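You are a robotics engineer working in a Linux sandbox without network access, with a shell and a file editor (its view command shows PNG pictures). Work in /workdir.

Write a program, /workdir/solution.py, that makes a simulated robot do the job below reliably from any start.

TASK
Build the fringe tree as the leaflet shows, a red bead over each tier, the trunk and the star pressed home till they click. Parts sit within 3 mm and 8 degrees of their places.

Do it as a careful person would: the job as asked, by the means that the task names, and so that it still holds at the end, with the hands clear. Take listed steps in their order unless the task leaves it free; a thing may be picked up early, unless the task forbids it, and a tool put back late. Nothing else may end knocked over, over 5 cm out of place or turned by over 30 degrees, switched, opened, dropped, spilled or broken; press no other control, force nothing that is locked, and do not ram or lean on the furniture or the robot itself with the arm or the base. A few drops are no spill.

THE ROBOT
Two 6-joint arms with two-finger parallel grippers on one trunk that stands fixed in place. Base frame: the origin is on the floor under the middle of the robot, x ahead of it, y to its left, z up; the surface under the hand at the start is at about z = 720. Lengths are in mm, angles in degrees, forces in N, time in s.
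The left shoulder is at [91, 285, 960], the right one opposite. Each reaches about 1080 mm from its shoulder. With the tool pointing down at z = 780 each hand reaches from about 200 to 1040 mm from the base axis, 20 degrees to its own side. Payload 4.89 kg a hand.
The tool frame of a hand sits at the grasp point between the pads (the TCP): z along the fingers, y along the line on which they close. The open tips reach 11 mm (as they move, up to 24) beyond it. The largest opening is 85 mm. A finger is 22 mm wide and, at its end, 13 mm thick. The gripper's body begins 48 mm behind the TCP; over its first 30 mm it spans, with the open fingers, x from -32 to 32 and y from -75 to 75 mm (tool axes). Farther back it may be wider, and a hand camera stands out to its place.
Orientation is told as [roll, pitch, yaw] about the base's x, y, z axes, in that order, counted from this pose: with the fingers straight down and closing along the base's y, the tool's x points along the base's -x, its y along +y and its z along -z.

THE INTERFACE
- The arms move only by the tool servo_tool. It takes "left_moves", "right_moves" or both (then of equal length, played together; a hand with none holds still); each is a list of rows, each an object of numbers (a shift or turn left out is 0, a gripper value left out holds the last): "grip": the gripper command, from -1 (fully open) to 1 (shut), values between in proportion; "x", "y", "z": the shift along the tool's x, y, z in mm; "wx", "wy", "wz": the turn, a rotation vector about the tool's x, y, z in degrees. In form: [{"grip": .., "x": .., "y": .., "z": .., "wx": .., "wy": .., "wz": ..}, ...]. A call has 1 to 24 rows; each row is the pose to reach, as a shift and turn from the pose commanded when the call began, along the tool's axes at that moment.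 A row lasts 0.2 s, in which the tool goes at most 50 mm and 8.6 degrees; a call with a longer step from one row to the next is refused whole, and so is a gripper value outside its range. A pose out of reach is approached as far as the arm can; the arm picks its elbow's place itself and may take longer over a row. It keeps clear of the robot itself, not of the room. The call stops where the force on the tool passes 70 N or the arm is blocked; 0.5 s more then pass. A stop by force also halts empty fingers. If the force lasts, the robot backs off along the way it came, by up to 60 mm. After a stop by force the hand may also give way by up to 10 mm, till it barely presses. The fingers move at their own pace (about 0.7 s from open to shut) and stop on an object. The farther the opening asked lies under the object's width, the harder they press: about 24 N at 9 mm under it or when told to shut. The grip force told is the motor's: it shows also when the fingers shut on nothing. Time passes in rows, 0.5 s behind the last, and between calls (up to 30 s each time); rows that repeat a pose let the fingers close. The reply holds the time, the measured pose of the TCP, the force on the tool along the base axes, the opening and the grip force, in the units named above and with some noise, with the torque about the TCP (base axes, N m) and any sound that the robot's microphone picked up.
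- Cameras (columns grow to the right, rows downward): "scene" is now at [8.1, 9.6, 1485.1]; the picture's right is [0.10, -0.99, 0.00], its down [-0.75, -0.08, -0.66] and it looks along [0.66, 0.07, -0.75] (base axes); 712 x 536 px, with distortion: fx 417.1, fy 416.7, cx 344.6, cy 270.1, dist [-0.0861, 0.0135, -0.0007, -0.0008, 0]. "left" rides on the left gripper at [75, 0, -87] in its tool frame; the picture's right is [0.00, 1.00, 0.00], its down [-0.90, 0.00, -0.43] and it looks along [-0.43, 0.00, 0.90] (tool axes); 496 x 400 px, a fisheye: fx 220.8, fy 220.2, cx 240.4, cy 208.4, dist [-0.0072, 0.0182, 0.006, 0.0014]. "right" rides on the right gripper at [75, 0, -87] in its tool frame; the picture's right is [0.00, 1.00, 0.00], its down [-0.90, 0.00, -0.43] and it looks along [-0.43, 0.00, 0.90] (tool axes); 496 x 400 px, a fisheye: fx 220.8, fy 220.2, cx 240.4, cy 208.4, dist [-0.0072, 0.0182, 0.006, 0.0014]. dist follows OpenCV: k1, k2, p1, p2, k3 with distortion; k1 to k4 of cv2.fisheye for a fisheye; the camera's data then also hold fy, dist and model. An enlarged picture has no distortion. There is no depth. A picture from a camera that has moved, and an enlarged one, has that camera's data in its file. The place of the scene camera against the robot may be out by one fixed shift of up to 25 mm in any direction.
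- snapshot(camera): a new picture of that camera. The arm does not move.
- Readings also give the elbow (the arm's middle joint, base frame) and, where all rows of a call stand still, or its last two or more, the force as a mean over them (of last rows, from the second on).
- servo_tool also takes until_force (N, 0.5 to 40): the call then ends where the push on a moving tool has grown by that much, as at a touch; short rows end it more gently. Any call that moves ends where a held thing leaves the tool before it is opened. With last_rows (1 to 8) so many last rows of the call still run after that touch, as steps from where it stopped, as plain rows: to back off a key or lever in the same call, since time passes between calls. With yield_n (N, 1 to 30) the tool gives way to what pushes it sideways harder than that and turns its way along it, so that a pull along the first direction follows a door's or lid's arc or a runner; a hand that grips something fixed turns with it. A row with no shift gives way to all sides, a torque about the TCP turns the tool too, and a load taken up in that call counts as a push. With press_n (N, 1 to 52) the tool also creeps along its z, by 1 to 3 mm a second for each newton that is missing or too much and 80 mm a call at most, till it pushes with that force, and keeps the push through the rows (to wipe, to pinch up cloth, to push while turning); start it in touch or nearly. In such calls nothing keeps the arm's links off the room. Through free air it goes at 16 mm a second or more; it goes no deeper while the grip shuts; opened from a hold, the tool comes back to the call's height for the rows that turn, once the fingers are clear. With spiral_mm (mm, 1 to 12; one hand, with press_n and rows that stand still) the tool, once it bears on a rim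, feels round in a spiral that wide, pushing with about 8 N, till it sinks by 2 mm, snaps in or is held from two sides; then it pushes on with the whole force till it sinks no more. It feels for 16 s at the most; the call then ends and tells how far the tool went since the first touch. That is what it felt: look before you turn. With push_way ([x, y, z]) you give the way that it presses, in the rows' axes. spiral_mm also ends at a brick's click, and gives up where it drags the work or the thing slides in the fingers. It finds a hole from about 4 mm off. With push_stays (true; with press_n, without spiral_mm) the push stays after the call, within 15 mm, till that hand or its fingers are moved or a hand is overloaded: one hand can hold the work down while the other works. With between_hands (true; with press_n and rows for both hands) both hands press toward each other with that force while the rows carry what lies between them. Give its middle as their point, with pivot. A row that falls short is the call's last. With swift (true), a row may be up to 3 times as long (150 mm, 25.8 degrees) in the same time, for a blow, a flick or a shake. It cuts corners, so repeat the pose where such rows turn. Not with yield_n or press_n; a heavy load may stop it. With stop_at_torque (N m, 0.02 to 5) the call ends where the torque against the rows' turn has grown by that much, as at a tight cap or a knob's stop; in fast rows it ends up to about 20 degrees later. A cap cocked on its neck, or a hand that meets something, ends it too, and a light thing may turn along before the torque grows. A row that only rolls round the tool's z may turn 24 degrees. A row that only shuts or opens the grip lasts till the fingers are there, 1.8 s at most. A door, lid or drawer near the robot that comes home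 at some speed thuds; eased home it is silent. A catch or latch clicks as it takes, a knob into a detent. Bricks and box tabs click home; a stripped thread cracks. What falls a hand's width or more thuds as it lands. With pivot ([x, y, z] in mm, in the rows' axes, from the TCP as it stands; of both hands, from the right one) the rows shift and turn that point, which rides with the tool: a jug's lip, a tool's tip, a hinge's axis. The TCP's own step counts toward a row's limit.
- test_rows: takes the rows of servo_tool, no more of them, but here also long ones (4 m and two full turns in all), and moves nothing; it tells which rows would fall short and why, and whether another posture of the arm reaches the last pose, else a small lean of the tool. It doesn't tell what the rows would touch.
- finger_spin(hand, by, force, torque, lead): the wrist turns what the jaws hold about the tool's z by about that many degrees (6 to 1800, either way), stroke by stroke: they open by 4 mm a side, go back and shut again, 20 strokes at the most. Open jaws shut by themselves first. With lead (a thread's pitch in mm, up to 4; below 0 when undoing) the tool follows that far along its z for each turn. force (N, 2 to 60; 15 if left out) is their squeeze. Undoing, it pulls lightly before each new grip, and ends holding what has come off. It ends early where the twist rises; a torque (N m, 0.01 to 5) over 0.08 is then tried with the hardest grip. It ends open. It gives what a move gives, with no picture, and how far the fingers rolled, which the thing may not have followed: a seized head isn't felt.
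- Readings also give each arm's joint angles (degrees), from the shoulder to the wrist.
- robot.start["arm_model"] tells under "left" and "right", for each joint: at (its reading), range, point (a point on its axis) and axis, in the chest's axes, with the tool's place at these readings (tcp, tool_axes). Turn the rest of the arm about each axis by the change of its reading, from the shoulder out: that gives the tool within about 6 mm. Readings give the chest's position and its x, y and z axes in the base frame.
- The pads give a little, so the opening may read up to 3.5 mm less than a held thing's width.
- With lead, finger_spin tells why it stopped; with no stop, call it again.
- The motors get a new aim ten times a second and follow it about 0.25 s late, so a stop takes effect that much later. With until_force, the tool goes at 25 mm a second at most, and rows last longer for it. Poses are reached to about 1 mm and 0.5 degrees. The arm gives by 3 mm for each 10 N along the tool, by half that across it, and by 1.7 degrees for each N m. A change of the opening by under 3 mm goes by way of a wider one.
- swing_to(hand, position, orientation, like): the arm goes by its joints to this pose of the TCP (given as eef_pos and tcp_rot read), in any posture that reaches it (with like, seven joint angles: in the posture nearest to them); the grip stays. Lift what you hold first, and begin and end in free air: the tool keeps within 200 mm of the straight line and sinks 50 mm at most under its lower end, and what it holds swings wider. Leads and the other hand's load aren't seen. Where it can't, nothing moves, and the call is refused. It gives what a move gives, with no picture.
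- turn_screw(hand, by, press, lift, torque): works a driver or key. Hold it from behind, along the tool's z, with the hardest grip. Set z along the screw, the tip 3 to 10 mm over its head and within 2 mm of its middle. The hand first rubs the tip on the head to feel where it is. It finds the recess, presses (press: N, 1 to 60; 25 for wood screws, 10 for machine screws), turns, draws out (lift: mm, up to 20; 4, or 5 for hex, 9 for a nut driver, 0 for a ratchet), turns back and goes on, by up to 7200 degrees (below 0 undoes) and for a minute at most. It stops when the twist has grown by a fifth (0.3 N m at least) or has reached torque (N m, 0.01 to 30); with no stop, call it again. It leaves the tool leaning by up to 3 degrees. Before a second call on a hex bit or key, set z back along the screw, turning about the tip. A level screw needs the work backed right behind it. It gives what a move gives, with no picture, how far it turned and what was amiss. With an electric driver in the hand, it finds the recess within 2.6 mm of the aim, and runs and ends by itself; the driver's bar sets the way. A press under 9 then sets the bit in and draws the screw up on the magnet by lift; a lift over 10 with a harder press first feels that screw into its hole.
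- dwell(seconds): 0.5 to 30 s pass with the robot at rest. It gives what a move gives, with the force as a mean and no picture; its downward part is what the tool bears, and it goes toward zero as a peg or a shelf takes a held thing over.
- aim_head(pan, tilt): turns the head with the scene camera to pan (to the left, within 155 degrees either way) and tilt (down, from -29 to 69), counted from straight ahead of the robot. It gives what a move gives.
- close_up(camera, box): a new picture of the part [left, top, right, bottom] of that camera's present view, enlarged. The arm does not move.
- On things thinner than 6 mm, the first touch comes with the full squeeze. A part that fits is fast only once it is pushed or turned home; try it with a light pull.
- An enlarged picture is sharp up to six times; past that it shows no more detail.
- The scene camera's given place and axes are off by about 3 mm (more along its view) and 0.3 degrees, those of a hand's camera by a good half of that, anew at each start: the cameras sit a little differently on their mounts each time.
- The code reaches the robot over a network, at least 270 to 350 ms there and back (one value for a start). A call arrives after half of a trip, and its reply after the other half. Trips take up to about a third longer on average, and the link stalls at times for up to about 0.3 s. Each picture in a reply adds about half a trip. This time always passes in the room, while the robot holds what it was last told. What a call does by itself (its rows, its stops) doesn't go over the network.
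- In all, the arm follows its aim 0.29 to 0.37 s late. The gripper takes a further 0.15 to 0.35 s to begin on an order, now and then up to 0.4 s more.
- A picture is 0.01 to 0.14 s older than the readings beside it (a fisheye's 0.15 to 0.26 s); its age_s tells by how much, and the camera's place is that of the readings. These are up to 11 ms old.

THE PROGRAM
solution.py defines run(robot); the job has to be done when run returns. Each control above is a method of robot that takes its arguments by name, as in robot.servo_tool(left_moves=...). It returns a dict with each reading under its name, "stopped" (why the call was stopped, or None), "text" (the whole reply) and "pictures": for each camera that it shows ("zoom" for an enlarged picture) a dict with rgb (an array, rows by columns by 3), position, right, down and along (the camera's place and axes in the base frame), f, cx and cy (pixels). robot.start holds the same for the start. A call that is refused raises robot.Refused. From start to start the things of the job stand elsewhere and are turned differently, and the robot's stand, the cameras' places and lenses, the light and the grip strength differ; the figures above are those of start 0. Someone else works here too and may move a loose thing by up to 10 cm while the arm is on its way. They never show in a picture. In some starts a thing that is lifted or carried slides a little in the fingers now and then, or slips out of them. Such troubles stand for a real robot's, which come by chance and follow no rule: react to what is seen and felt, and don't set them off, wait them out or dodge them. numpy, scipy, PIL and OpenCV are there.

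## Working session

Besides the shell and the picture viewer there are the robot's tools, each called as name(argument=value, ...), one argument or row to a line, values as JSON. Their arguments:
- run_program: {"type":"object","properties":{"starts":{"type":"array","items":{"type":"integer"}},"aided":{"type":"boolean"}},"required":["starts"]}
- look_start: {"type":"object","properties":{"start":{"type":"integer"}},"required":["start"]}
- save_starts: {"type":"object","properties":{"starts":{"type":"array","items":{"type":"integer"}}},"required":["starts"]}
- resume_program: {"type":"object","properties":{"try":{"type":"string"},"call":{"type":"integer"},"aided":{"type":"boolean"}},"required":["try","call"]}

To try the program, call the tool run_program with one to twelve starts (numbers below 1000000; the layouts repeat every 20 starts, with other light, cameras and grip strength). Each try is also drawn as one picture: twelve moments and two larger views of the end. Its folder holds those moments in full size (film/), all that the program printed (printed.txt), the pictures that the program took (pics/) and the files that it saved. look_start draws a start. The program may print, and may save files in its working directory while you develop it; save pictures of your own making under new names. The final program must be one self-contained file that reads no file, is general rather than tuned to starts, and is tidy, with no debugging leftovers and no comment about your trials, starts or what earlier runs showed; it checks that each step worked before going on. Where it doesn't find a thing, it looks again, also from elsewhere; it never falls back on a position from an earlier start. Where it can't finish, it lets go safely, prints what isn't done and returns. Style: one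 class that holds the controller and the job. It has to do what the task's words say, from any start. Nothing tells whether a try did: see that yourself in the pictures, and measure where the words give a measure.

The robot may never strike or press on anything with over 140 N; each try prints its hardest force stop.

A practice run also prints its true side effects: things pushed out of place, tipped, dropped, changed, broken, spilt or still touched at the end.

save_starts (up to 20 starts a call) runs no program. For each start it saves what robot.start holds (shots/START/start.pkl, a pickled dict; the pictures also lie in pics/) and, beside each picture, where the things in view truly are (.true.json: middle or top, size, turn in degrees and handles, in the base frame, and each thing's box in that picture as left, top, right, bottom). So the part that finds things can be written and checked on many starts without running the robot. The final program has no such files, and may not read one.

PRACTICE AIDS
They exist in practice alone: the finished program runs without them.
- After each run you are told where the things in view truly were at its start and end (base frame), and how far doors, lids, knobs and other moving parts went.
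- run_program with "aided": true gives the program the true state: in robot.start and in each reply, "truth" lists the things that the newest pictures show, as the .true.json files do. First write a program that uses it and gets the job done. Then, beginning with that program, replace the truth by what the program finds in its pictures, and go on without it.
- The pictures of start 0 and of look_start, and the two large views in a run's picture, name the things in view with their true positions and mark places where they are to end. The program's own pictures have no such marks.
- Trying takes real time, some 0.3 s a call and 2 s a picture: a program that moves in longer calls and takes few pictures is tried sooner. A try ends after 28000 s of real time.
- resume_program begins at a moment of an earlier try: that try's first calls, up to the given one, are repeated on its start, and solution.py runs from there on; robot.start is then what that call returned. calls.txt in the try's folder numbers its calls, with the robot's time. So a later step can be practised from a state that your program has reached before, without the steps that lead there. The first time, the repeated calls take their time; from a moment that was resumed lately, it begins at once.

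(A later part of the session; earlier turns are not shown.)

run_program(
  starts=[1,5,6,7,8,9,10,11,12,13,14,15],
  aided=true,
)

```text
start 1: the program ran to its end; ended at 596 s after 269 calls; force stops 0; side effects: none; picture: runs/013_start1/film.png
truly, at the start (base frame, mm): tree stand middle [582.0, -63.0, 743.0], turned -172.0 degrees; largest fringe tier middle [865.0, -71.0, 744.0], turned 62.0 degrees; spacer bead middle [522.0, 124.0, 727.0], turned -34.0 degrees; large fringe tier middle [618.0, 139.0, 742.0], turned -172.0 degrees; spacer bead middle [465.0, 69.0, 727.0], turned -37.0 degrees; medium fringe tier middle [336.0, -102.0, 740.0], turned -14.0 degrees; spacer bead middle [500.0, 301.0, 727.0], turned -133.0 degrees; small fringe tier middle [682.0, 301.0, 738.0], turned -172.0 degrees; spacer bead middle [483.0, 200.0, 727.0], turned -14.0 degrees; smallest fringe tier middle [473.0, -219.0, 736.0], turned 21.0 degrees; spacer bead middle [462.0, 135.0, 727.0], turned 65.0 degrees; tree trunk middle [656.0, -308.0, 832.0], turned -97.0 degrees; wooden star middle [576.0, -298.0, 779.0], turned -97.0 degrees; trunk holder middle [616.0, -303.0, 740.0], turned -97.0 degrees; tree leaflet middle [879.0, 260.0, 853.0], turned -90.0 degrees; blue cord arch middle [615.0, 521.0, 770.0], turned 0.0 degrees
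truly, at the end (base frame, mm): tree stand middle [582.0, -62.0, 743.0], turned -172.0 degrees; largest fringe tier middle [582.0, -62.0, 794.0], turned 62.0 degrees; spacer bead middle [582.0, -62.0, 880.0], turned -34.0 degrees; large fringe tier middle [581.0, -62.0, 823.0], turned -172.0 degrees; spacer bead middle [581.0, -62.0, 907.0], turned -37.0 degrees; medium fringe tier middle [582.0, -62.0, 852.0], turned -14.0 degrees; spacer bead middle [581.0, -62.0, 933.0], turned -73.0 degrees; small fringe tier middle [582.0, -62.0, 881.0], turned 158.0 degrees; spacer bead middle [582.0, -62.0, 826.0], turned -14.0 degrees; smallest fringe tier middle [581.0, -62.0, 910.0], turned 20.0 degrees; spacer bead middle [582.0, -62.0, 853.0], turned 79.0 degrees; tree trunk middle [582.0, -62.0, 848.0], turned -109.0 degrees; wooden star middle [582.0, -62.0, 973.0], turned -100.0 degrees; orange cord arch middle [615.0, 609.0, 798.0], turned 0.0 degrees; green cord arch middle [615.0, 565.0, 784.0], turned 0.0 degrees; blue cord arch middle [615.0, 521.0, 770.0], turned 0.0 degrees

start 5: the program ran to its end; ended at 602 s after 258 calls; force stops 0; side effects: none; picture: runs/013_start5/film.png
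truly, at the start (base frame, mm): tree stand middle [563.0, -60.0, 743.0], turned -175.0 degrees; largest fringe tier middle [753.0, -125.0, 744.0], turned 133.0 degrees; spacer bead middle [510.0, 407.0, 727.0], turned 156.0 degrees; large fringe tier middle [690.0, 165.0, 742.0], turned 113.0 degrees; spacer bead middle [582.0, 218.0, 727.0], turned -93.0 degrees; medium fringe tier middle [498.0, -342.0, 740.0], turned 92.0 degrees; spacer bead middle [585.0, 72.0, 727.0], turned -108.0 degrees; small fringe tier middle [742.0, 336.0, 738.0], turned -108.0 degrees; spacer bead middle [671.0, 35.0, 727.0], turned -34.0 degrees; smallest fringe tier middle [626.0, -426.0, 736.0], turned -125.0 degrees; spacer bead middle [593.0, 370.0, 727.0], turned 93.0 degrees; tree trunk middle [709.0, -276.0, 832.0], turned -64.0 degrees; wooden star middle [637.0, -311.0, 779.0], turned -64.0 degrees; trunk holder middle [673.0, -293.0, 740.0], turned -64.0 degrees; tree leaflet middle [929.0, 260.0, 853.0], turned -90.0 degrees
truly, at the end (base frame, mm): tree stand middle [563.0, -60.0, 743.0], turned -175.0 degrees; largest fringe tier middle [563.0, -59.0, 794.0], turned 134.0 degrees; spacer bead middle [563.0, -60.0, 907.0], turned 84.0 degrees; large fringe tier middle [563.0, -60.0, 823.0], turned 113.0 degrees; spacer bead middle [563.0, -60.0, 826.0], turned -92.0 degrees; medium fringe tier middle [563.0, -59.0, 852.0], turned 93.0 degrees; spacer bead middle [563.0, -60.0, 853.0], turned -109.0 degrees; small fringe tier middle [563.0, -60.0, 881.0], turned -149.0 degrees; spacer bead middle [563.0, -60.0, 880.0], turned -35.0 degrees; smallest fringe tier middle [563.0, -60.0, 910.0], turned -125.0 degrees; spacer bead middle [563.0, -60.0, 933.0], turned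 40.0 degrees; tree trunk middle [563.0, -60.0, 848.0], turned -105.0 degrees; wooden star middle [563.0, -60.0, 973.0], turned -100.0 degrees; orange cord arch middle [665.0, 609.0, 798.0], turned 0.0 degrees; green cord arch middle [665.0, 565.0, 784.0], turned 0.0 degrees; blue cord arch middle [665.0, 521.0, 770.0], turned 0.0 degrees

start 6: the program ran to its end; ended at 592 s after 258 calls; force stops 0; side effects: none; picture: runs/013_start6/film.png
truly, at the start (base frame, mm): tree stand middle [528.0, 10.0, 743.0], turned -81.0 degrees; largest fringe tier middle [721.0, -14.0, 744.0], turned 95.0 degrees; spacer bead middle [487.0, 277.0, 727.0], turned -89.0 degrees; large fringe tier middle [626.0, 214.0, 742.0], turned 137.0 degrees; spacer bead middle [437.0, 292.0, 727.0], turned -179.0 degrees; medium fringe tier middle [480.0, -153.0, 740.0], turned 70.0 degrees; spacer bead middle [464.0, 127.0, 727.0], turned -120.0 degrees; small fringe tier middle [547.0, 397.0, 738.0], turned -134.0 degrees; spacer bead middle [420.0, 413.0, 727.0], turned -72.0 degrees; smallest fringe tier middle [674.0, -138.0, 736.0], turned 90.0 degrees; spacer bead middle [344.0, 62.0, 727.0], turned -53.0 degrees; tree trunk middle [718.0, -288.0, 832.0], turned -124.0 degrees; wooden star middle [652.0, -243.0, 779.0], turned -124.0 degrees; trunk holder middle [685.0, -266.0, 740.0], turned -124.0 degrees; tree leaflet middle [829.0, 310.0, 853.0], turned -90.0 degrees; blue cord arch middle [565.0, 571.0, 770.0], turned 0.0 degrees
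truly, at the end (base frame, mm): tree stand middle [528.0, 10.0, 743.0], turned -81.0 degrees; largest fringe tier middle [528.0, 10.0, 794.0], turned 95.0 degrees; spacer bead middle [528.0, 10.0, 880.0], turned -149.0 degrees; large fringe tier middle [527.0, 10.0, 823.0], turned 127.0 degrees; spacer bead middle [528.0, 10.0, 907.0], turned -179.0 degrees; medium fringe tier middle [528.0, 11.0, 852.0], turned 69.0 degrees; spacer bead middle [528.0, 10.0, 853.0], turned -120.0 degrees; small fringe tier middle [528.0, 10.0, 881.0], turned -134.0 degrees; spacer bead middle [528.0, 11.0, 933.0], turned -12.0 degrees; smallest fringe tier middle [527.0, 11.0, 910.0], turned 89.0 degrees; spacer bead middle [528.0, 10.0, 826.0], turned -54.0 degrees; tree trunk middle [528.0, 10.0, 848.0], turned -113.0 degrees; wooden star middle [528.0, 10.0, 973.0], turned -90.0 degrees; orange cord arch middle [565.0, 659.0, 798.0], turned 0.0 degrees; green cord arch middle [565.0, 615.0, 784.0], turned 0.0 degrees; blue cord arch middle [565.0, 571.0, 770.0], turned 0.0 degrees

start 7: the program ran to its end; ended at 569 s after 242 calls; force stops 0; side effects: none; picture: runs/013_start7/film.png
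truly, at the start (base frame, mm): tree stand middle [604.0, -30.0, 743.0], turned 173.0 degrees; largest fringe tier middle [850.0, -139.0, 744.0], turned 100.0 degrees; spacer bead middle [702.0, 313.0, 727.0], turned 93.0 degrees; large fringe tier middle [643.0, 185.0, 742.0], turned 160.0 degrees; spacer bead middle [753.0, 271.0, 727.0], turned 4.0 degrees; medium fringe tier middle [570.0, -190.0, 740.0], turned -31.0 degrees; spacer bead middle [465.0, -10.0, 727.0], turned 138.0 degrees; small fringe tier middle [698.0, 402.0, 738.0], turned 107.0 degrees; spacer bead middle [481.0, 114.0, 727.0], turned 10.0 degrees; smallest fringe tier middle [505.0, -323.0, 736.0], turned 32.0 degrees; spacer bead middle [522.0, 163.0, 727.0], turned 146.0 degrees; tree trunk middle [763.0, -342.0, 832.0], turned -102.0 degrees; wooden star middle [685.0, -325.0, 779.0], turned -102.0 degrees; trunk holder middle [724.0, -334.0, 740.0], turned -102.0 degrees
truly, at the end (base frame, mm): tree stand middle [604.0, -30.0, 743.0], turned 173.0 degrees; largest fringe tier middle [603.0, -30.0, 794.0], turned 100.0 degrees; spacer bead middle [604.0, -30.0, 907.0], turned 98.0 degrees; large fringe tier middle [603.0, -30.0, 823.0], turned 160.0 degrees; spacer bead middle [603.0, -29.0, 933.0], turned -29.0 degrees; medium fringe tier middle [604.0, -30.0, 852.0], turned -31.0 degrees; spacer bead middle [603.0, -31.0, 826.0], turned 138.0 degrees; small fringe tier middle [604.0, -30.0, 881.0], turned 76.0 degrees; spacer bead middle [604.0, -29.0, 880.0], turned 10.0 degrees; smallest fringe tier middle [604.0, -29.0, 910.0], turned 32.0 degrees; spacer bead middle [604.0, -30.0, 853.0], turned 147.0 degrees; tree trunk middle [604.0, -30.0, 848.0], turned -93.0 degrees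; wooden star middle [604.0, -30.0, 973.0], turned -90.0 degrees; orange cord arch middle [665.0, 609.0, 798.0], turned 0.0 degrees; green cord arch middle [665.0, 565.0, 784.0], turned 0.0 degrees; blue cord arch middle [665.0, 521.0, 770.0], turned 0.0 degrees

start 8: the program ran to its end; ended at 198 s after 83 calls; force stops 0; side effects: none; picture: runs/013_start8/film.png
truly, at the start (base frame, mm): tree stand middle [597.0, 72.0, 743.0], turned -83.0 degrees; largest fringe tier middle [863.0, -69.0, 744.0], turned -99.0 degrees; spacer bead middle [596.0, -169.0, 727.0], turned 12.0 degrees; large fringe tier middle [610.0, 234.0, 742.0], turned -12.0 degrees; spacer bead middle [709.0, 199.0, 727.0], turned 17.0 degrees; medium fringe tier middle [583.0, -84.0, 740.0], turned 2.0 degrees; spacer bead middle [476.0, 71.0, 727.0], turned -129.0 degrees; small fringe tier middle [712.0, 398.0, 738.0], turned -71.0 degrees; spacer bead middle [495.0, 19.0, 727.0], turned 133.0 degrees; smallest fringe tier middle [799.0, -373.0, 736.0], turned 33.0 degrees; spacer bead middle [444.0, 254.0, 727.0], turned 90.0 degrees; tree trunk middle [680.0, -262.0, 832.0], turned -108.0 degrees; wooden star middle [604.0, -238.0, 779.0], turned -108.0 degrees; trunk holder middle [642.0, -250.0, 740.0], turned -108.0 degrees; tree leaflet middle [916.0, 256.0, 853.0], turned -86.0 degrees; blue cord arch middle [665.0, 571.0, 770.0], turned 0.0 degrees
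truly, at the end (base frame, mm): tree stand middle [596.0, 72.0, 743.0], turned -84.0 degrees; largest fringe tier middle [596.0, 72.0, 794.0], turned -100.0 degrees; spacer bead middle [596.0, -169.0, 727.0], turned 12.0 degrees; large fringe tier middle [610.0, 234.0, 742.0], turned -12.0 degrees; spacer bead middle [709.0, 199.0, 727.0], turned 17.0 degrees; medium fringe tier middle [583.0, -84.0, 740.0], turned 2.0 degrees; spacer bead middle [476.0, 71.0, 727.0], turned -129.0 degrees; small fringe tier middle [712.0, 398.0, 738.0], turned -71.0 degrees; spacer bead middle [495.0, 19.0, 727.0], turned 133.0 degrees; smallest fringe tier middle [799.0, -373.0, 736.0], turned 33.0 degrees; spacer bead middle [468.0, 461.0, 730.0], turned 107.0 degrees; tree trunk middle [596.0, 72.0, 848.0], turned -90.0 degrees; wooden star middle [604.0, -238.0, 779.0], turned -108.0 degrees; blue cord arch middle [665.0, 571.0, 770.0], turned 0.0 degrees; green cord arch middle [665.0, 615.0, 784.0], turned 0.0 degrees; orange cord arch middle [665.0, 659.0, 798.0], turned 0.0 degrees
the bead slipped out of the fingers
the bead is not where it was
the bead is not where it was

  File "solution.py", line 1104, in method
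    out = inner(self, *a, **k)
  File "solution.py", line 820, in pick
    axes = self.locate(thing, axes, 30)
  File "solution.py", line 802, in locate
    raise RuntimeError('the %s is not where it was' % name)
RuntimeError: the bead is not where it was

start 9: the program ran to its end; ended at 660 s after 300 calls; force stops 0; side effects: none; picture: runs/013_start9/film.png
truly, at the start (base frame, mm): tree stand middle [525.0, 100.0, 743.0], turned -90.0 degrees; largest fringe tier middle [713.0, 13.0, 744.0], turned -81.0 degrees; spacer bead middle [339.0, 302.0, 727.0], turned -52.0 degrees; large fringe tier middle [621.0, 256.0, 742.0], turned 111.0 degrees; spacer bead middle [306.0, 201.0, 727.0], turned -38.0 degrees; medium fringe tier middle [454.0, -51.0, 740.0], turned 146.0 degrees; spacer bead middle [370.0, 106.0, 727.0], turned -124.0 degrees; small fringe tier middle [380.0, 437.0, 738.0], turned -140.0 degrees; spacer bead middle [434.0, 302.0, 727.0], turned -165.0 degrees; smallest fringe tier middle [283.0, -131.0, 736.0], turned 123.0 degrees; spacer bead middle [467.0, 216.0, 727.0], turned -163.0 degrees; tree trunk middle [589.0, -222.0, 832.0], turned -116.0 degrees; wooden star middle [517.0, -187.0, 779.0], turned -116.0 degrees; tree leaflet middle [829.0, 360.0, 853.0], turned -90.0 degrees; trunk holder middle [553.0, -205.0, 740.0], turned -116.0 degrees; blue cord arch middle [565.0, 621.0, 770.0], turned 0.0 degrees
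truly, at the end (base frame, mm): tree stand middle [524.0, 100.0, 743.0], turned -90.0 degrees; largest fringe tier middle [524.0, 100.0, 794.0], turned -81.0 degrees; spacer bead middle [524.0, 100.0, 933.0], turned -45.0 degrees; large fringe tier middle [524.0, 101.0, 823.0], turned 103.0 degrees; spacer bead middle [524.0, 101.0, 880.0], turned -19.0 degrees; medium fringe tier middle [524.0, 101.0, 852.0], turned 148.0 degrees; spacer bead middle [524.0, 101.0, 826.0], turned -133.0 degrees; small fringe tier middle [524.0, 101.0, 881.0], turned -139.0 degrees; spacer bead middle [524.0, 101.0, 907.0], turned -167.0 degrees; smallest fringe tier middle [524.0, 100.0, 910.0], turned 62.0 degrees; spacer bead middle [524.0, 101.0, 853.0], turned -157.0 degrees; tree trunk middle [524.0, 100.0, 848.0], turned -95.0 degrees; wooden star middle [524.0, 100.0, 973.0], turned -80.0 degrees; orange cord arch middle [565.0, 709.0, 798.0], turned 0.0 degrees; green cord arch middle [565.0, 665.0, 784.0], turned 0.0 degrees; blue cord arch middle [565.0, 621.0, 770.0], turned 0.0 degrees
the smallest tier did not reach its seat
the smallest tier did not reach its seat
the bead is not where it was

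start 10: the program ran to its end; ended at 596 s after 276 calls; force stops 0; side effects: none; picture: runs/013_start10/film.png
truly, at the start (base frame, mm): tree stand middle [356.0, 246.0, 743.0], turned -108.0 degrees; largest fringe tier middle [791.0, -4.0, 744.0], turned 155.0 degrees; spacer bead middle [505.0, 91.0, 727.0], turned -90.0 degrees; large fringe tier middle [679.0, 172.0, 742.0], turned 8.0 degrees; spacer bead middle [547.0, 117.0, 727.0], turned 10.0 degrees; medium fringe tier middle [509.0, -53.0, 740.0], turned 47.0 degrees; spacer bead middle [637.0, -8.0, 727.0], turned -165.0 degrees; small fringe tier middle [580.0, 446.0, 738.0], turned 78.0 degrees; spacer bead middle [555.0, 296.0, 727.0], turned 46.0 degrees; smallest fringe tier middle [697.0, -148.0, 736.0], turned 180.0 degrees; spacer bead middle [528.0, 249.0, 727.0], turned 92.0 degrees; tree trunk middle [615.0, -295.0, 832.0], turned -121.0 degrees; wooden star middle [546.0, -254.0, 779.0], turned -121.0 degrees; tree leaflet middle [865.0, 324.0, 853.0], turned -89.0 degrees; blue cord arch middle [615.0, 571.0, 770.0], turned 0.0 degrees; trunk holder middle [581.0, -274.0, 740.0], turned -121.0 degrees
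truly, at the end (base frame, mm): tree stand middle [356.0, 247.0, 743.0], turned -108.0 degrees; largest fringe tier middle [356.0, 247.0, 794.0], turned 156.0 degrees; spacer bead middle [356.0, 247.0, 853.0], turned -80.0 degrees; large fringe tier middle [356.0, 248.0, 823.0], turned 18.0 degrees; spacer bead middle [356.0, 248.0, 933.0], turned 30.0 degrees; medium fringe tier middle [356.0, 248.0, 852.0], turned 48.0 degrees; spacer bead middle [356.0, 247.0, 880.0], turned -156.0 degrees; small fringe tier middle [356.0, 247.0, 881.0], turned 78.0 degrees; spacer bead middle [356.0, 247.0, 907.0], turned 55.0 degrees; smallest fringe tier middle [356.0, 248.0, 910.0], turned 180.0 degrees; spacer bead middle [356.0, 248.0, 826.0], turned 96.0 degrees; tree trunk middle [356.0, 247.0, 848.0], turned -70.0 degrees; wooden star middle [356.0, 247.0, 973.0], turned -50.0 degrees; orange cord arch middle [615.0, 659.0, 798.0], turned 0.0 degrees; green cord arch middle [615.0, 615.0, 784.0], turned 0.0 degrees; blue cord arch middle [615.0, 571.0, 770.0], turned 0.0 degrees

start 11: the program ran to its end; ended at 614 s after 280 calls; force stops 0; side effects: none; picture: runs/013_start11/film.png
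truly, at the start (base frame, mm): tree stand middle [564.0, 130.0, 743.0], turned 176.0 degrees; largest fringe tier middle [808.0, -100.0, 744.0], turned -56.0 degrees; spacer bead middle [748.0, 55.0, 727.0], turned 148.0 degrees; large fringe tier middle [735.0, 218.0, 742.0], turned 117.0 degrees; spacer bead middle [770.0, 375.0, 727.0], turned -106.0 degrees; medium fringe tier middle [509.0, -162.0, 740.0], turned -146.0 degrees; spacer bead middle [553.0, 273.0, 727.0], turned 170.0 degrees; small fringe tier middle [645.0, 388.0, 738.0], turned -9.0 degrees; spacer bead middle [370.0, 210.0, 727.0], turned -19.0 degrees; smallest fringe tier middle [582.0, -316.0, 736.0], turned -66.0 degrees; spacer bead middle [631.0, 3.0, 727.0], turned 22.0 degrees; tree trunk middle [810.0, -265.0, 832.0], turned -66.0 degrees; wooden star middle [737.0, -298.0, 779.0], turned -66.0 degrees; blue cord arch middle [665.0, 571.0, 770.0], turned 0.0 degrees; green cord arch middle [665.0, 615.0, 784.0], turned 0.0 degrees; tree leaflet middle [929.0, 310.0, 853.0], turned -90.0 degrees
truly, at the end (base frame, mm): tree stand middle [562.0, 130.0, 743.0], turned 175.0 degrees; largest fringe tier middle [562.0, 131.0, 794.0], turned -56.0 degrees; spacer bead middle [562.0, 130.0, 880.0], turned 147.0 degrees; large fringe tier middle [562.0, 130.0, 823.0], turned 87.0 degrees; spacer bead middle [562.0, 130.0, 933.0], turned -124.0 degrees; medium fringe tier middle [562.0, 130.0, 852.0], turned -146.0 degrees; spacer bead middle [562.0, 130.0, 853.0], turned 177.0 degrees; small fringe tier middle [562.0, 130.0, 881.0], turned -65.0 degrees; spacer bead middle [562.0, 130.0, 907.0], turned 5.0 degrees; smallest fringe tier middle [562.0, 131.0, 910.0], turned -80.0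 degrees; spacer bead middle [562.0, 130.0, 826.0], turned 24.0 degrees; tree trunk middle [562.0, 130.0, 848.0], turned 3.0 degrees; wooden star middle [562.0, 130.0, 973.0], turned -80.0 degrees; orange cord arch middle [665.0, 659.0, 798.0], turned 0.0 degrees; green cord arch middle [665.0, 615.0, 784.0], turned 0.0 degrees; blue cord arch middle [665.0, 571.0, 770.0], turned 0.0 degrees
the smallest tier did not reach its seat

start 12: the program ran to its end; ended at 554 s after 253 calls; force stops 0; side effects: none; picture: runs/013_start12/film.png
truly, at the start (base frame, mm): tree stand middle [598.0, 110.0, 743.0], turned 6.0 degrees; largest fringe tier middle [581.0, -105.0, 744.0], turned -90.0 degrees; spacer bead middle [732.0, 150.0, 727.0], turned -40.0 degrees; large fringe tier middle [376.0, 375.0, 742.0], turned -33.0 degrees; spacer bead middle [457.0, 129.0, 727.0], turned -43.0 degrees; medium fringe tier middle [303.0, -125.0, 740.0], turned -116.0 degrees; spacer bead middle [449.0, -56.0, 727.0], turned -98.0 degrees; small fringe tier middle [631.0, 353.0, 738.0], turned -118.0 degrees; spacer bead middle [520.0, 337.0, 727.0], turned 67.0 degrees; smallest fringe tier middle [891.0, -133.0, 736.0], turned -45.0 degrees; spacer bead middle [478.0, 180.0, 727.0], turned -99.0 degrees; tree trunk middle [631.0, -243.0, 832.0], turned -81.0 degrees; wooden star middle [552.0, -255.0, 779.0], turned -81.0 degrees; tree leaflet middle [867.0, 348.0, 853.0], turned -89.0 degrees; trunk holder middle [592.0, -249.0, 740.0], turned -81.0 degrees; blue cord arch middle [615.0, 621.0, 770.0], turned 0.0 degrees
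truly, at the end (base frame, mm): tree stand middle [598.0, 111.0, 743.0], turned 6.0 degrees; largest fringe tier middle [598.0, 112.0, 794.0], turned -121.0 degrees; spacer bead middle [732.0, 150.0, 727.0], turned -40.0 degrees; large fringe tier middle [598.0, 112.0, 823.0], turned -32.0 degrees; spacer bead middle [598.0, 112.0, 907.0], turned -46.0 degrees; medium fringe tier middle [598.0, 112.0, 852.0], turned -111.0 degrees; spacer bead middle [598.0, 111.0, 826.0], turned -96.0 degrees; small fringe tier middle [599.0, 111.0, 881.0], turned -118.0 degrees; spacer bead middle [598.0, 112.0, 880.0], turned 106.0 degrees; smallest fringe tier middle [598.0, 112.0, 910.0], turned -46.0 degrees; spacer bead middle [598.0, 112.0, 853.0], turned -115.0 degrees; tree trunk middle [598.0, 111.0, 848.0], turned -81.0 degrees; wooden star middle [551.0, -255.0, 779.0], turned -81.0 degrees; orange cord arch middle [615.0, 709.0, 798.0], turned 0.0 degrees; green cord arch middle [615.0, 665.0, 784.0], turned 0.0 degrees; blue cord arch middle [615.0, 621.0, 770.0], turned 0.0 degrees
the largest tier did not reach its seat
the medium tier slipped out of the fingers
no bead is to be seen
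no bead is to be seen
no bead is to be seen
~~~~~~~~~^^^^^^
  File "solution.py", line 990, in mount
    self.pick(name)
    ~~~~~~~~~^^^^^^
  File "solution.py", line 1104, in method
    out = inner(self, *a, **k)
  File "solution.py", line 815, in pick
    raise RuntimeError('no %s is to be seen' % name)
RuntimeError: no bead is to be seen

start 13: the program ran to its end; ended at 601 s after 266 calls; force stops 0; side effects: none; picture: runs/013_start13/film.png
truly, at the start (base frame, mm): tree stand middle [667.0, 61.0, 743.0], turned -109.0 degrees; largest fringe tier middle [856.0, -10.0, 744.0], turned 4.0 degrees; spacer bead middle [431.0, 175.0, 727.0], turned -5.0 degrees; large fringe tier middle [710.0, 247.0, 742.0], turned 123.0 degrees; spacer bead middle [511.0, 27.0, 727.0], turned -26.0 degrees; medium fringe tier middle [557.0, -113.0, 740.0], turned 12.0 degrees; spacer bead middle [554.0, 211.0, 727.0], turned 75.0 degrees; small fringe tier middle [682.0, 437.0, 738.0], turned 168.0 degrees; spacer bead middle [473.0, 326.0, 727.0], turned -68.0 degrees; smallest fringe tier middle [678.0, -123.0, 736.0], turned 60.0 degrees; spacer bead middle [762.0, 458.0, 727.0], turned -153.0 degrees; tree trunk middle [758.0, -243.0, 832.0], turned -91.0 degrees; wooden star middle [678.0, -241.0, 779.0], turned -91.0 degrees; blue cord arch middle [665.0, 621.0, 770.0], turned 0.0 degrees; trunk holder middle [718.0, -242.0, 740.0], turned -91.0 degrees; green cord arch middle [665.0, 665.0, 784.0], turned 0.0 degrees
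truly, at the end (base frame, mm): tree stand middle [666.0, 61.0, 743.0], turned -109.0 degrees; largest fringe tier middle [666.0, 60.0, 794.0], turned 3.0 degrees; spacer bead middle [667.0, 61.0, 907.0], turned -8.0 degrees; large fringe tier middle [666.0, 61.0, 823.0], turned 123.0 degrees; spacer bead middle [666.0, 60.0, 826.0], turned -33.0 degrees; medium fringe tier middle [666.0, 61.0, 852.0], turned 11.0 degrees; spacer bead middle [666.0, 61.0, 853.0], turned 87.0 degrees; small fringe tier middle [666.0, 61.0, 881.0], turned 146.0 degrees; spacer bead middle [666.0, 61.0, 880.0], turned -57.0 degrees; smallest fringe tier middle [666.0, 60.0, 910.0], turned 59.0 degrees; spacer bead middle [666.0, 61.0, 933.0], turned 160.0 degrees; tree trunk middle [666.0, 61.0, 848.0], turned -81.0 degrees; wooden star middle [666.0, 61.0, 973.0], turned -80.0 degrees; orange cord arch middle [665.0, 709.0, 798.0], turned 0.0 degrees; green cord arch middle [665.0, 665.0, 784.0], turned 0.0 degrees; blue cord arch middle [665.0, 621.0, 770.0], turned 0.0 degrees

start 14: the program ran to its end; ended at 605 s after 271 calls; force stops 0; side effects: none; picture: runs/013_start14/film.png
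truly, at the start (base frame, mm): tree stand middle [458.0, 91.0, 743.0], turned 126.0 degrees; largest fringe tier middle [676.0, -177.0, 744.0], turned 124.0 degrees; spacer bead middle [410.0, -127.0, 727.0], turned 158.0 degrees; large fringe tier middle [690.0, 170.0, 742.0], turned 127.0 degrees; spacer bead middle [509.0, -34.0, 727.0], turned 169.0 degrees; medium fringe tier middle [628.0, 6.0, 740.0], turned 152.0 degrees; spacer bead middle [527.0, 312.0, 727.0], turned 107.0 degrees; small fringe tier middle [609.0, 343.0, 738.0], turned -169.0 degrees; spacer bead middle [457.0, 239.0, 727.0], turned -160.0 degrees; smallest fringe tier middle [447.0, -388.0, 736.0], turned 165.0 degrees; spacer bead middle [458.0, 310.0, 727.0], turned -7.0 degrees; tree trunk middle [739.0, -356.0, 832.0], turned -104.0 degrees; wooden star middle [661.0, -337.0, 779.0], turned -104.0 degrees; trunk holder middle [700.0, -347.0, 740.0], turned -104.0 degrees; tree leaflet middle [881.0, 263.0, 853.0], turned -91.0 degrees; blue cord arch middle [615.0, 521.0, 770.0], turned 0.0 degrees
truly, at the end (base frame, mm): tree stand middle [457.0, 91.0, 743.0], turned 126.0 degrees; largest fringe tier middle [458.0, 91.0, 794.0], turned 125.0 degrees; spacer bead middle [457.0, 91.0, 826.0], turned 158.0 degrees; large fringe tier middle [457.0, 91.0, 823.0], turned 127.0 degrees; spacer bead middle [457.0, 91.0, 853.0], turned 171.0 degrees; medium fringe tier middle [457.0, 92.0, 852.0], turned 151.0 degrees; spacer bead middle [458.0, 92.0, 907.0], turned 66.0 degrees; small fringe tier middle [457.0, 91.0, 881.0], turned 111.0 degrees; spacer bead middle [457.0, 91.0, 933.0], turned -156.0 degrees; smallest fringe tier middle [457.0, 92.0, 910.0], turned 164.0 degrees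; spacer bead middle [457.0, 91.0, 880.0], turned -24.0 degrees; tree trunk middle [457.0, 91.0, 848.0], turned -84.0 degrees; wooden star middle [457.0, 91.0, 973.0], turned -80.0 degrees; orange cord arch middle [615.0, 609.0, 798.0], turned 0.0 degrees; green cord arch middle [615.0, 565.0, 784.0], turned 0.0 degrees; blue cord arch middle [615.0, 521.0, 770.0], turned 0.0 degrees

start 15: the program ran to its end; ended at 576 s after 257 calls; force stops 0; side effects: none; picture: runs/013_start15/film.png
truly, at the start (base frame, mm): tree stand middle [656.0, 86.0, 743.0], turned 66.0 degrees; largest fringe tier middle [857.0, -8.0, 744.0], turned 117.0 degrees; spacer bead middle [506.0, 111.0, 727.0], turned 149.0 degrees; large fringe tier middle [681.0, 269.0, 742.0], turned 132.0 degrees; spacer bead middle [459.0, 106.0, 727.0], turned -118.0 degrees; medium fringe tier middle [454.0, -28.0, 740.0], turned -131.0 degrees; spacer bead middle [670.0, 412.0, 727.0], turned -9.0 degrees; small fringe tier middle [570.0, 420.0, 738.0], turned -14.0 degrees; spacer bead middle [479.0, 152.0, 727.0], turned 87.0 degrees; smallest fringe tier middle [752.0, -170.0, 736.0], turned -79.0 degrees; spacer bead middle [441.0, 252.0, 727.0], turned 149.0 degrees; tree trunk middle [586.0, -230.0, 832.0], turned -122.0 degrees; wooden star middle [518.0, -188.0, 779.0], turned -122.0 degrees; trunk holder middle [552.0, -209.0, 740.0], turned -122.0 degrees
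truly, at the end (base frame, mm): tree stand middle [656.0, 87.0, 743.0], turned 66.0 degrees; largest fringe tier middle [656.0, 86.0, 794.0], turned 117.0 degrees; spacer bead middle [656.0, 87.0, 933.0], turned 148.0 degrees; large fringe tier middle [655.0, 87.0, 823.0], turned 133.0 degrees; spacer bead middle [656.0, 86.0, 880.0], turned -123.0 degrees; medium fringe tier middle [655.0, 87.0, 852.0], turned -132.0 degrees; spacer bead middle [655.0, 86.0, 907.0], turned -19.0 degrees; small fringe tier middle [656.0, 86.0, 881.0], turned -14.0 degrees; spacer bead middle [655.0, 87.0, 826.0], turned 87.0 degrees; smallest fringe tier middle [656.0, 87.0, 910.0], turned -80.0 degrees; spacer bead middle [655.0, 87.0, 853.0], turned 155.0 degrees; tree trunk middle [656.0, 87.0, 848.0], turned -101.0 degrees; wooden star middle [656.0, 87.0, 973.0], turned -80.0 degrees; orange cord arch middle [615.0, 709.0, 798.0], turned 0.0 degrees; green cord arch middle [615.0, 665.0, 784.0], turned 0.0 degrees; blue cord arch middle [615.0, 621.0, 770.0], turned 0.0 degrees
```

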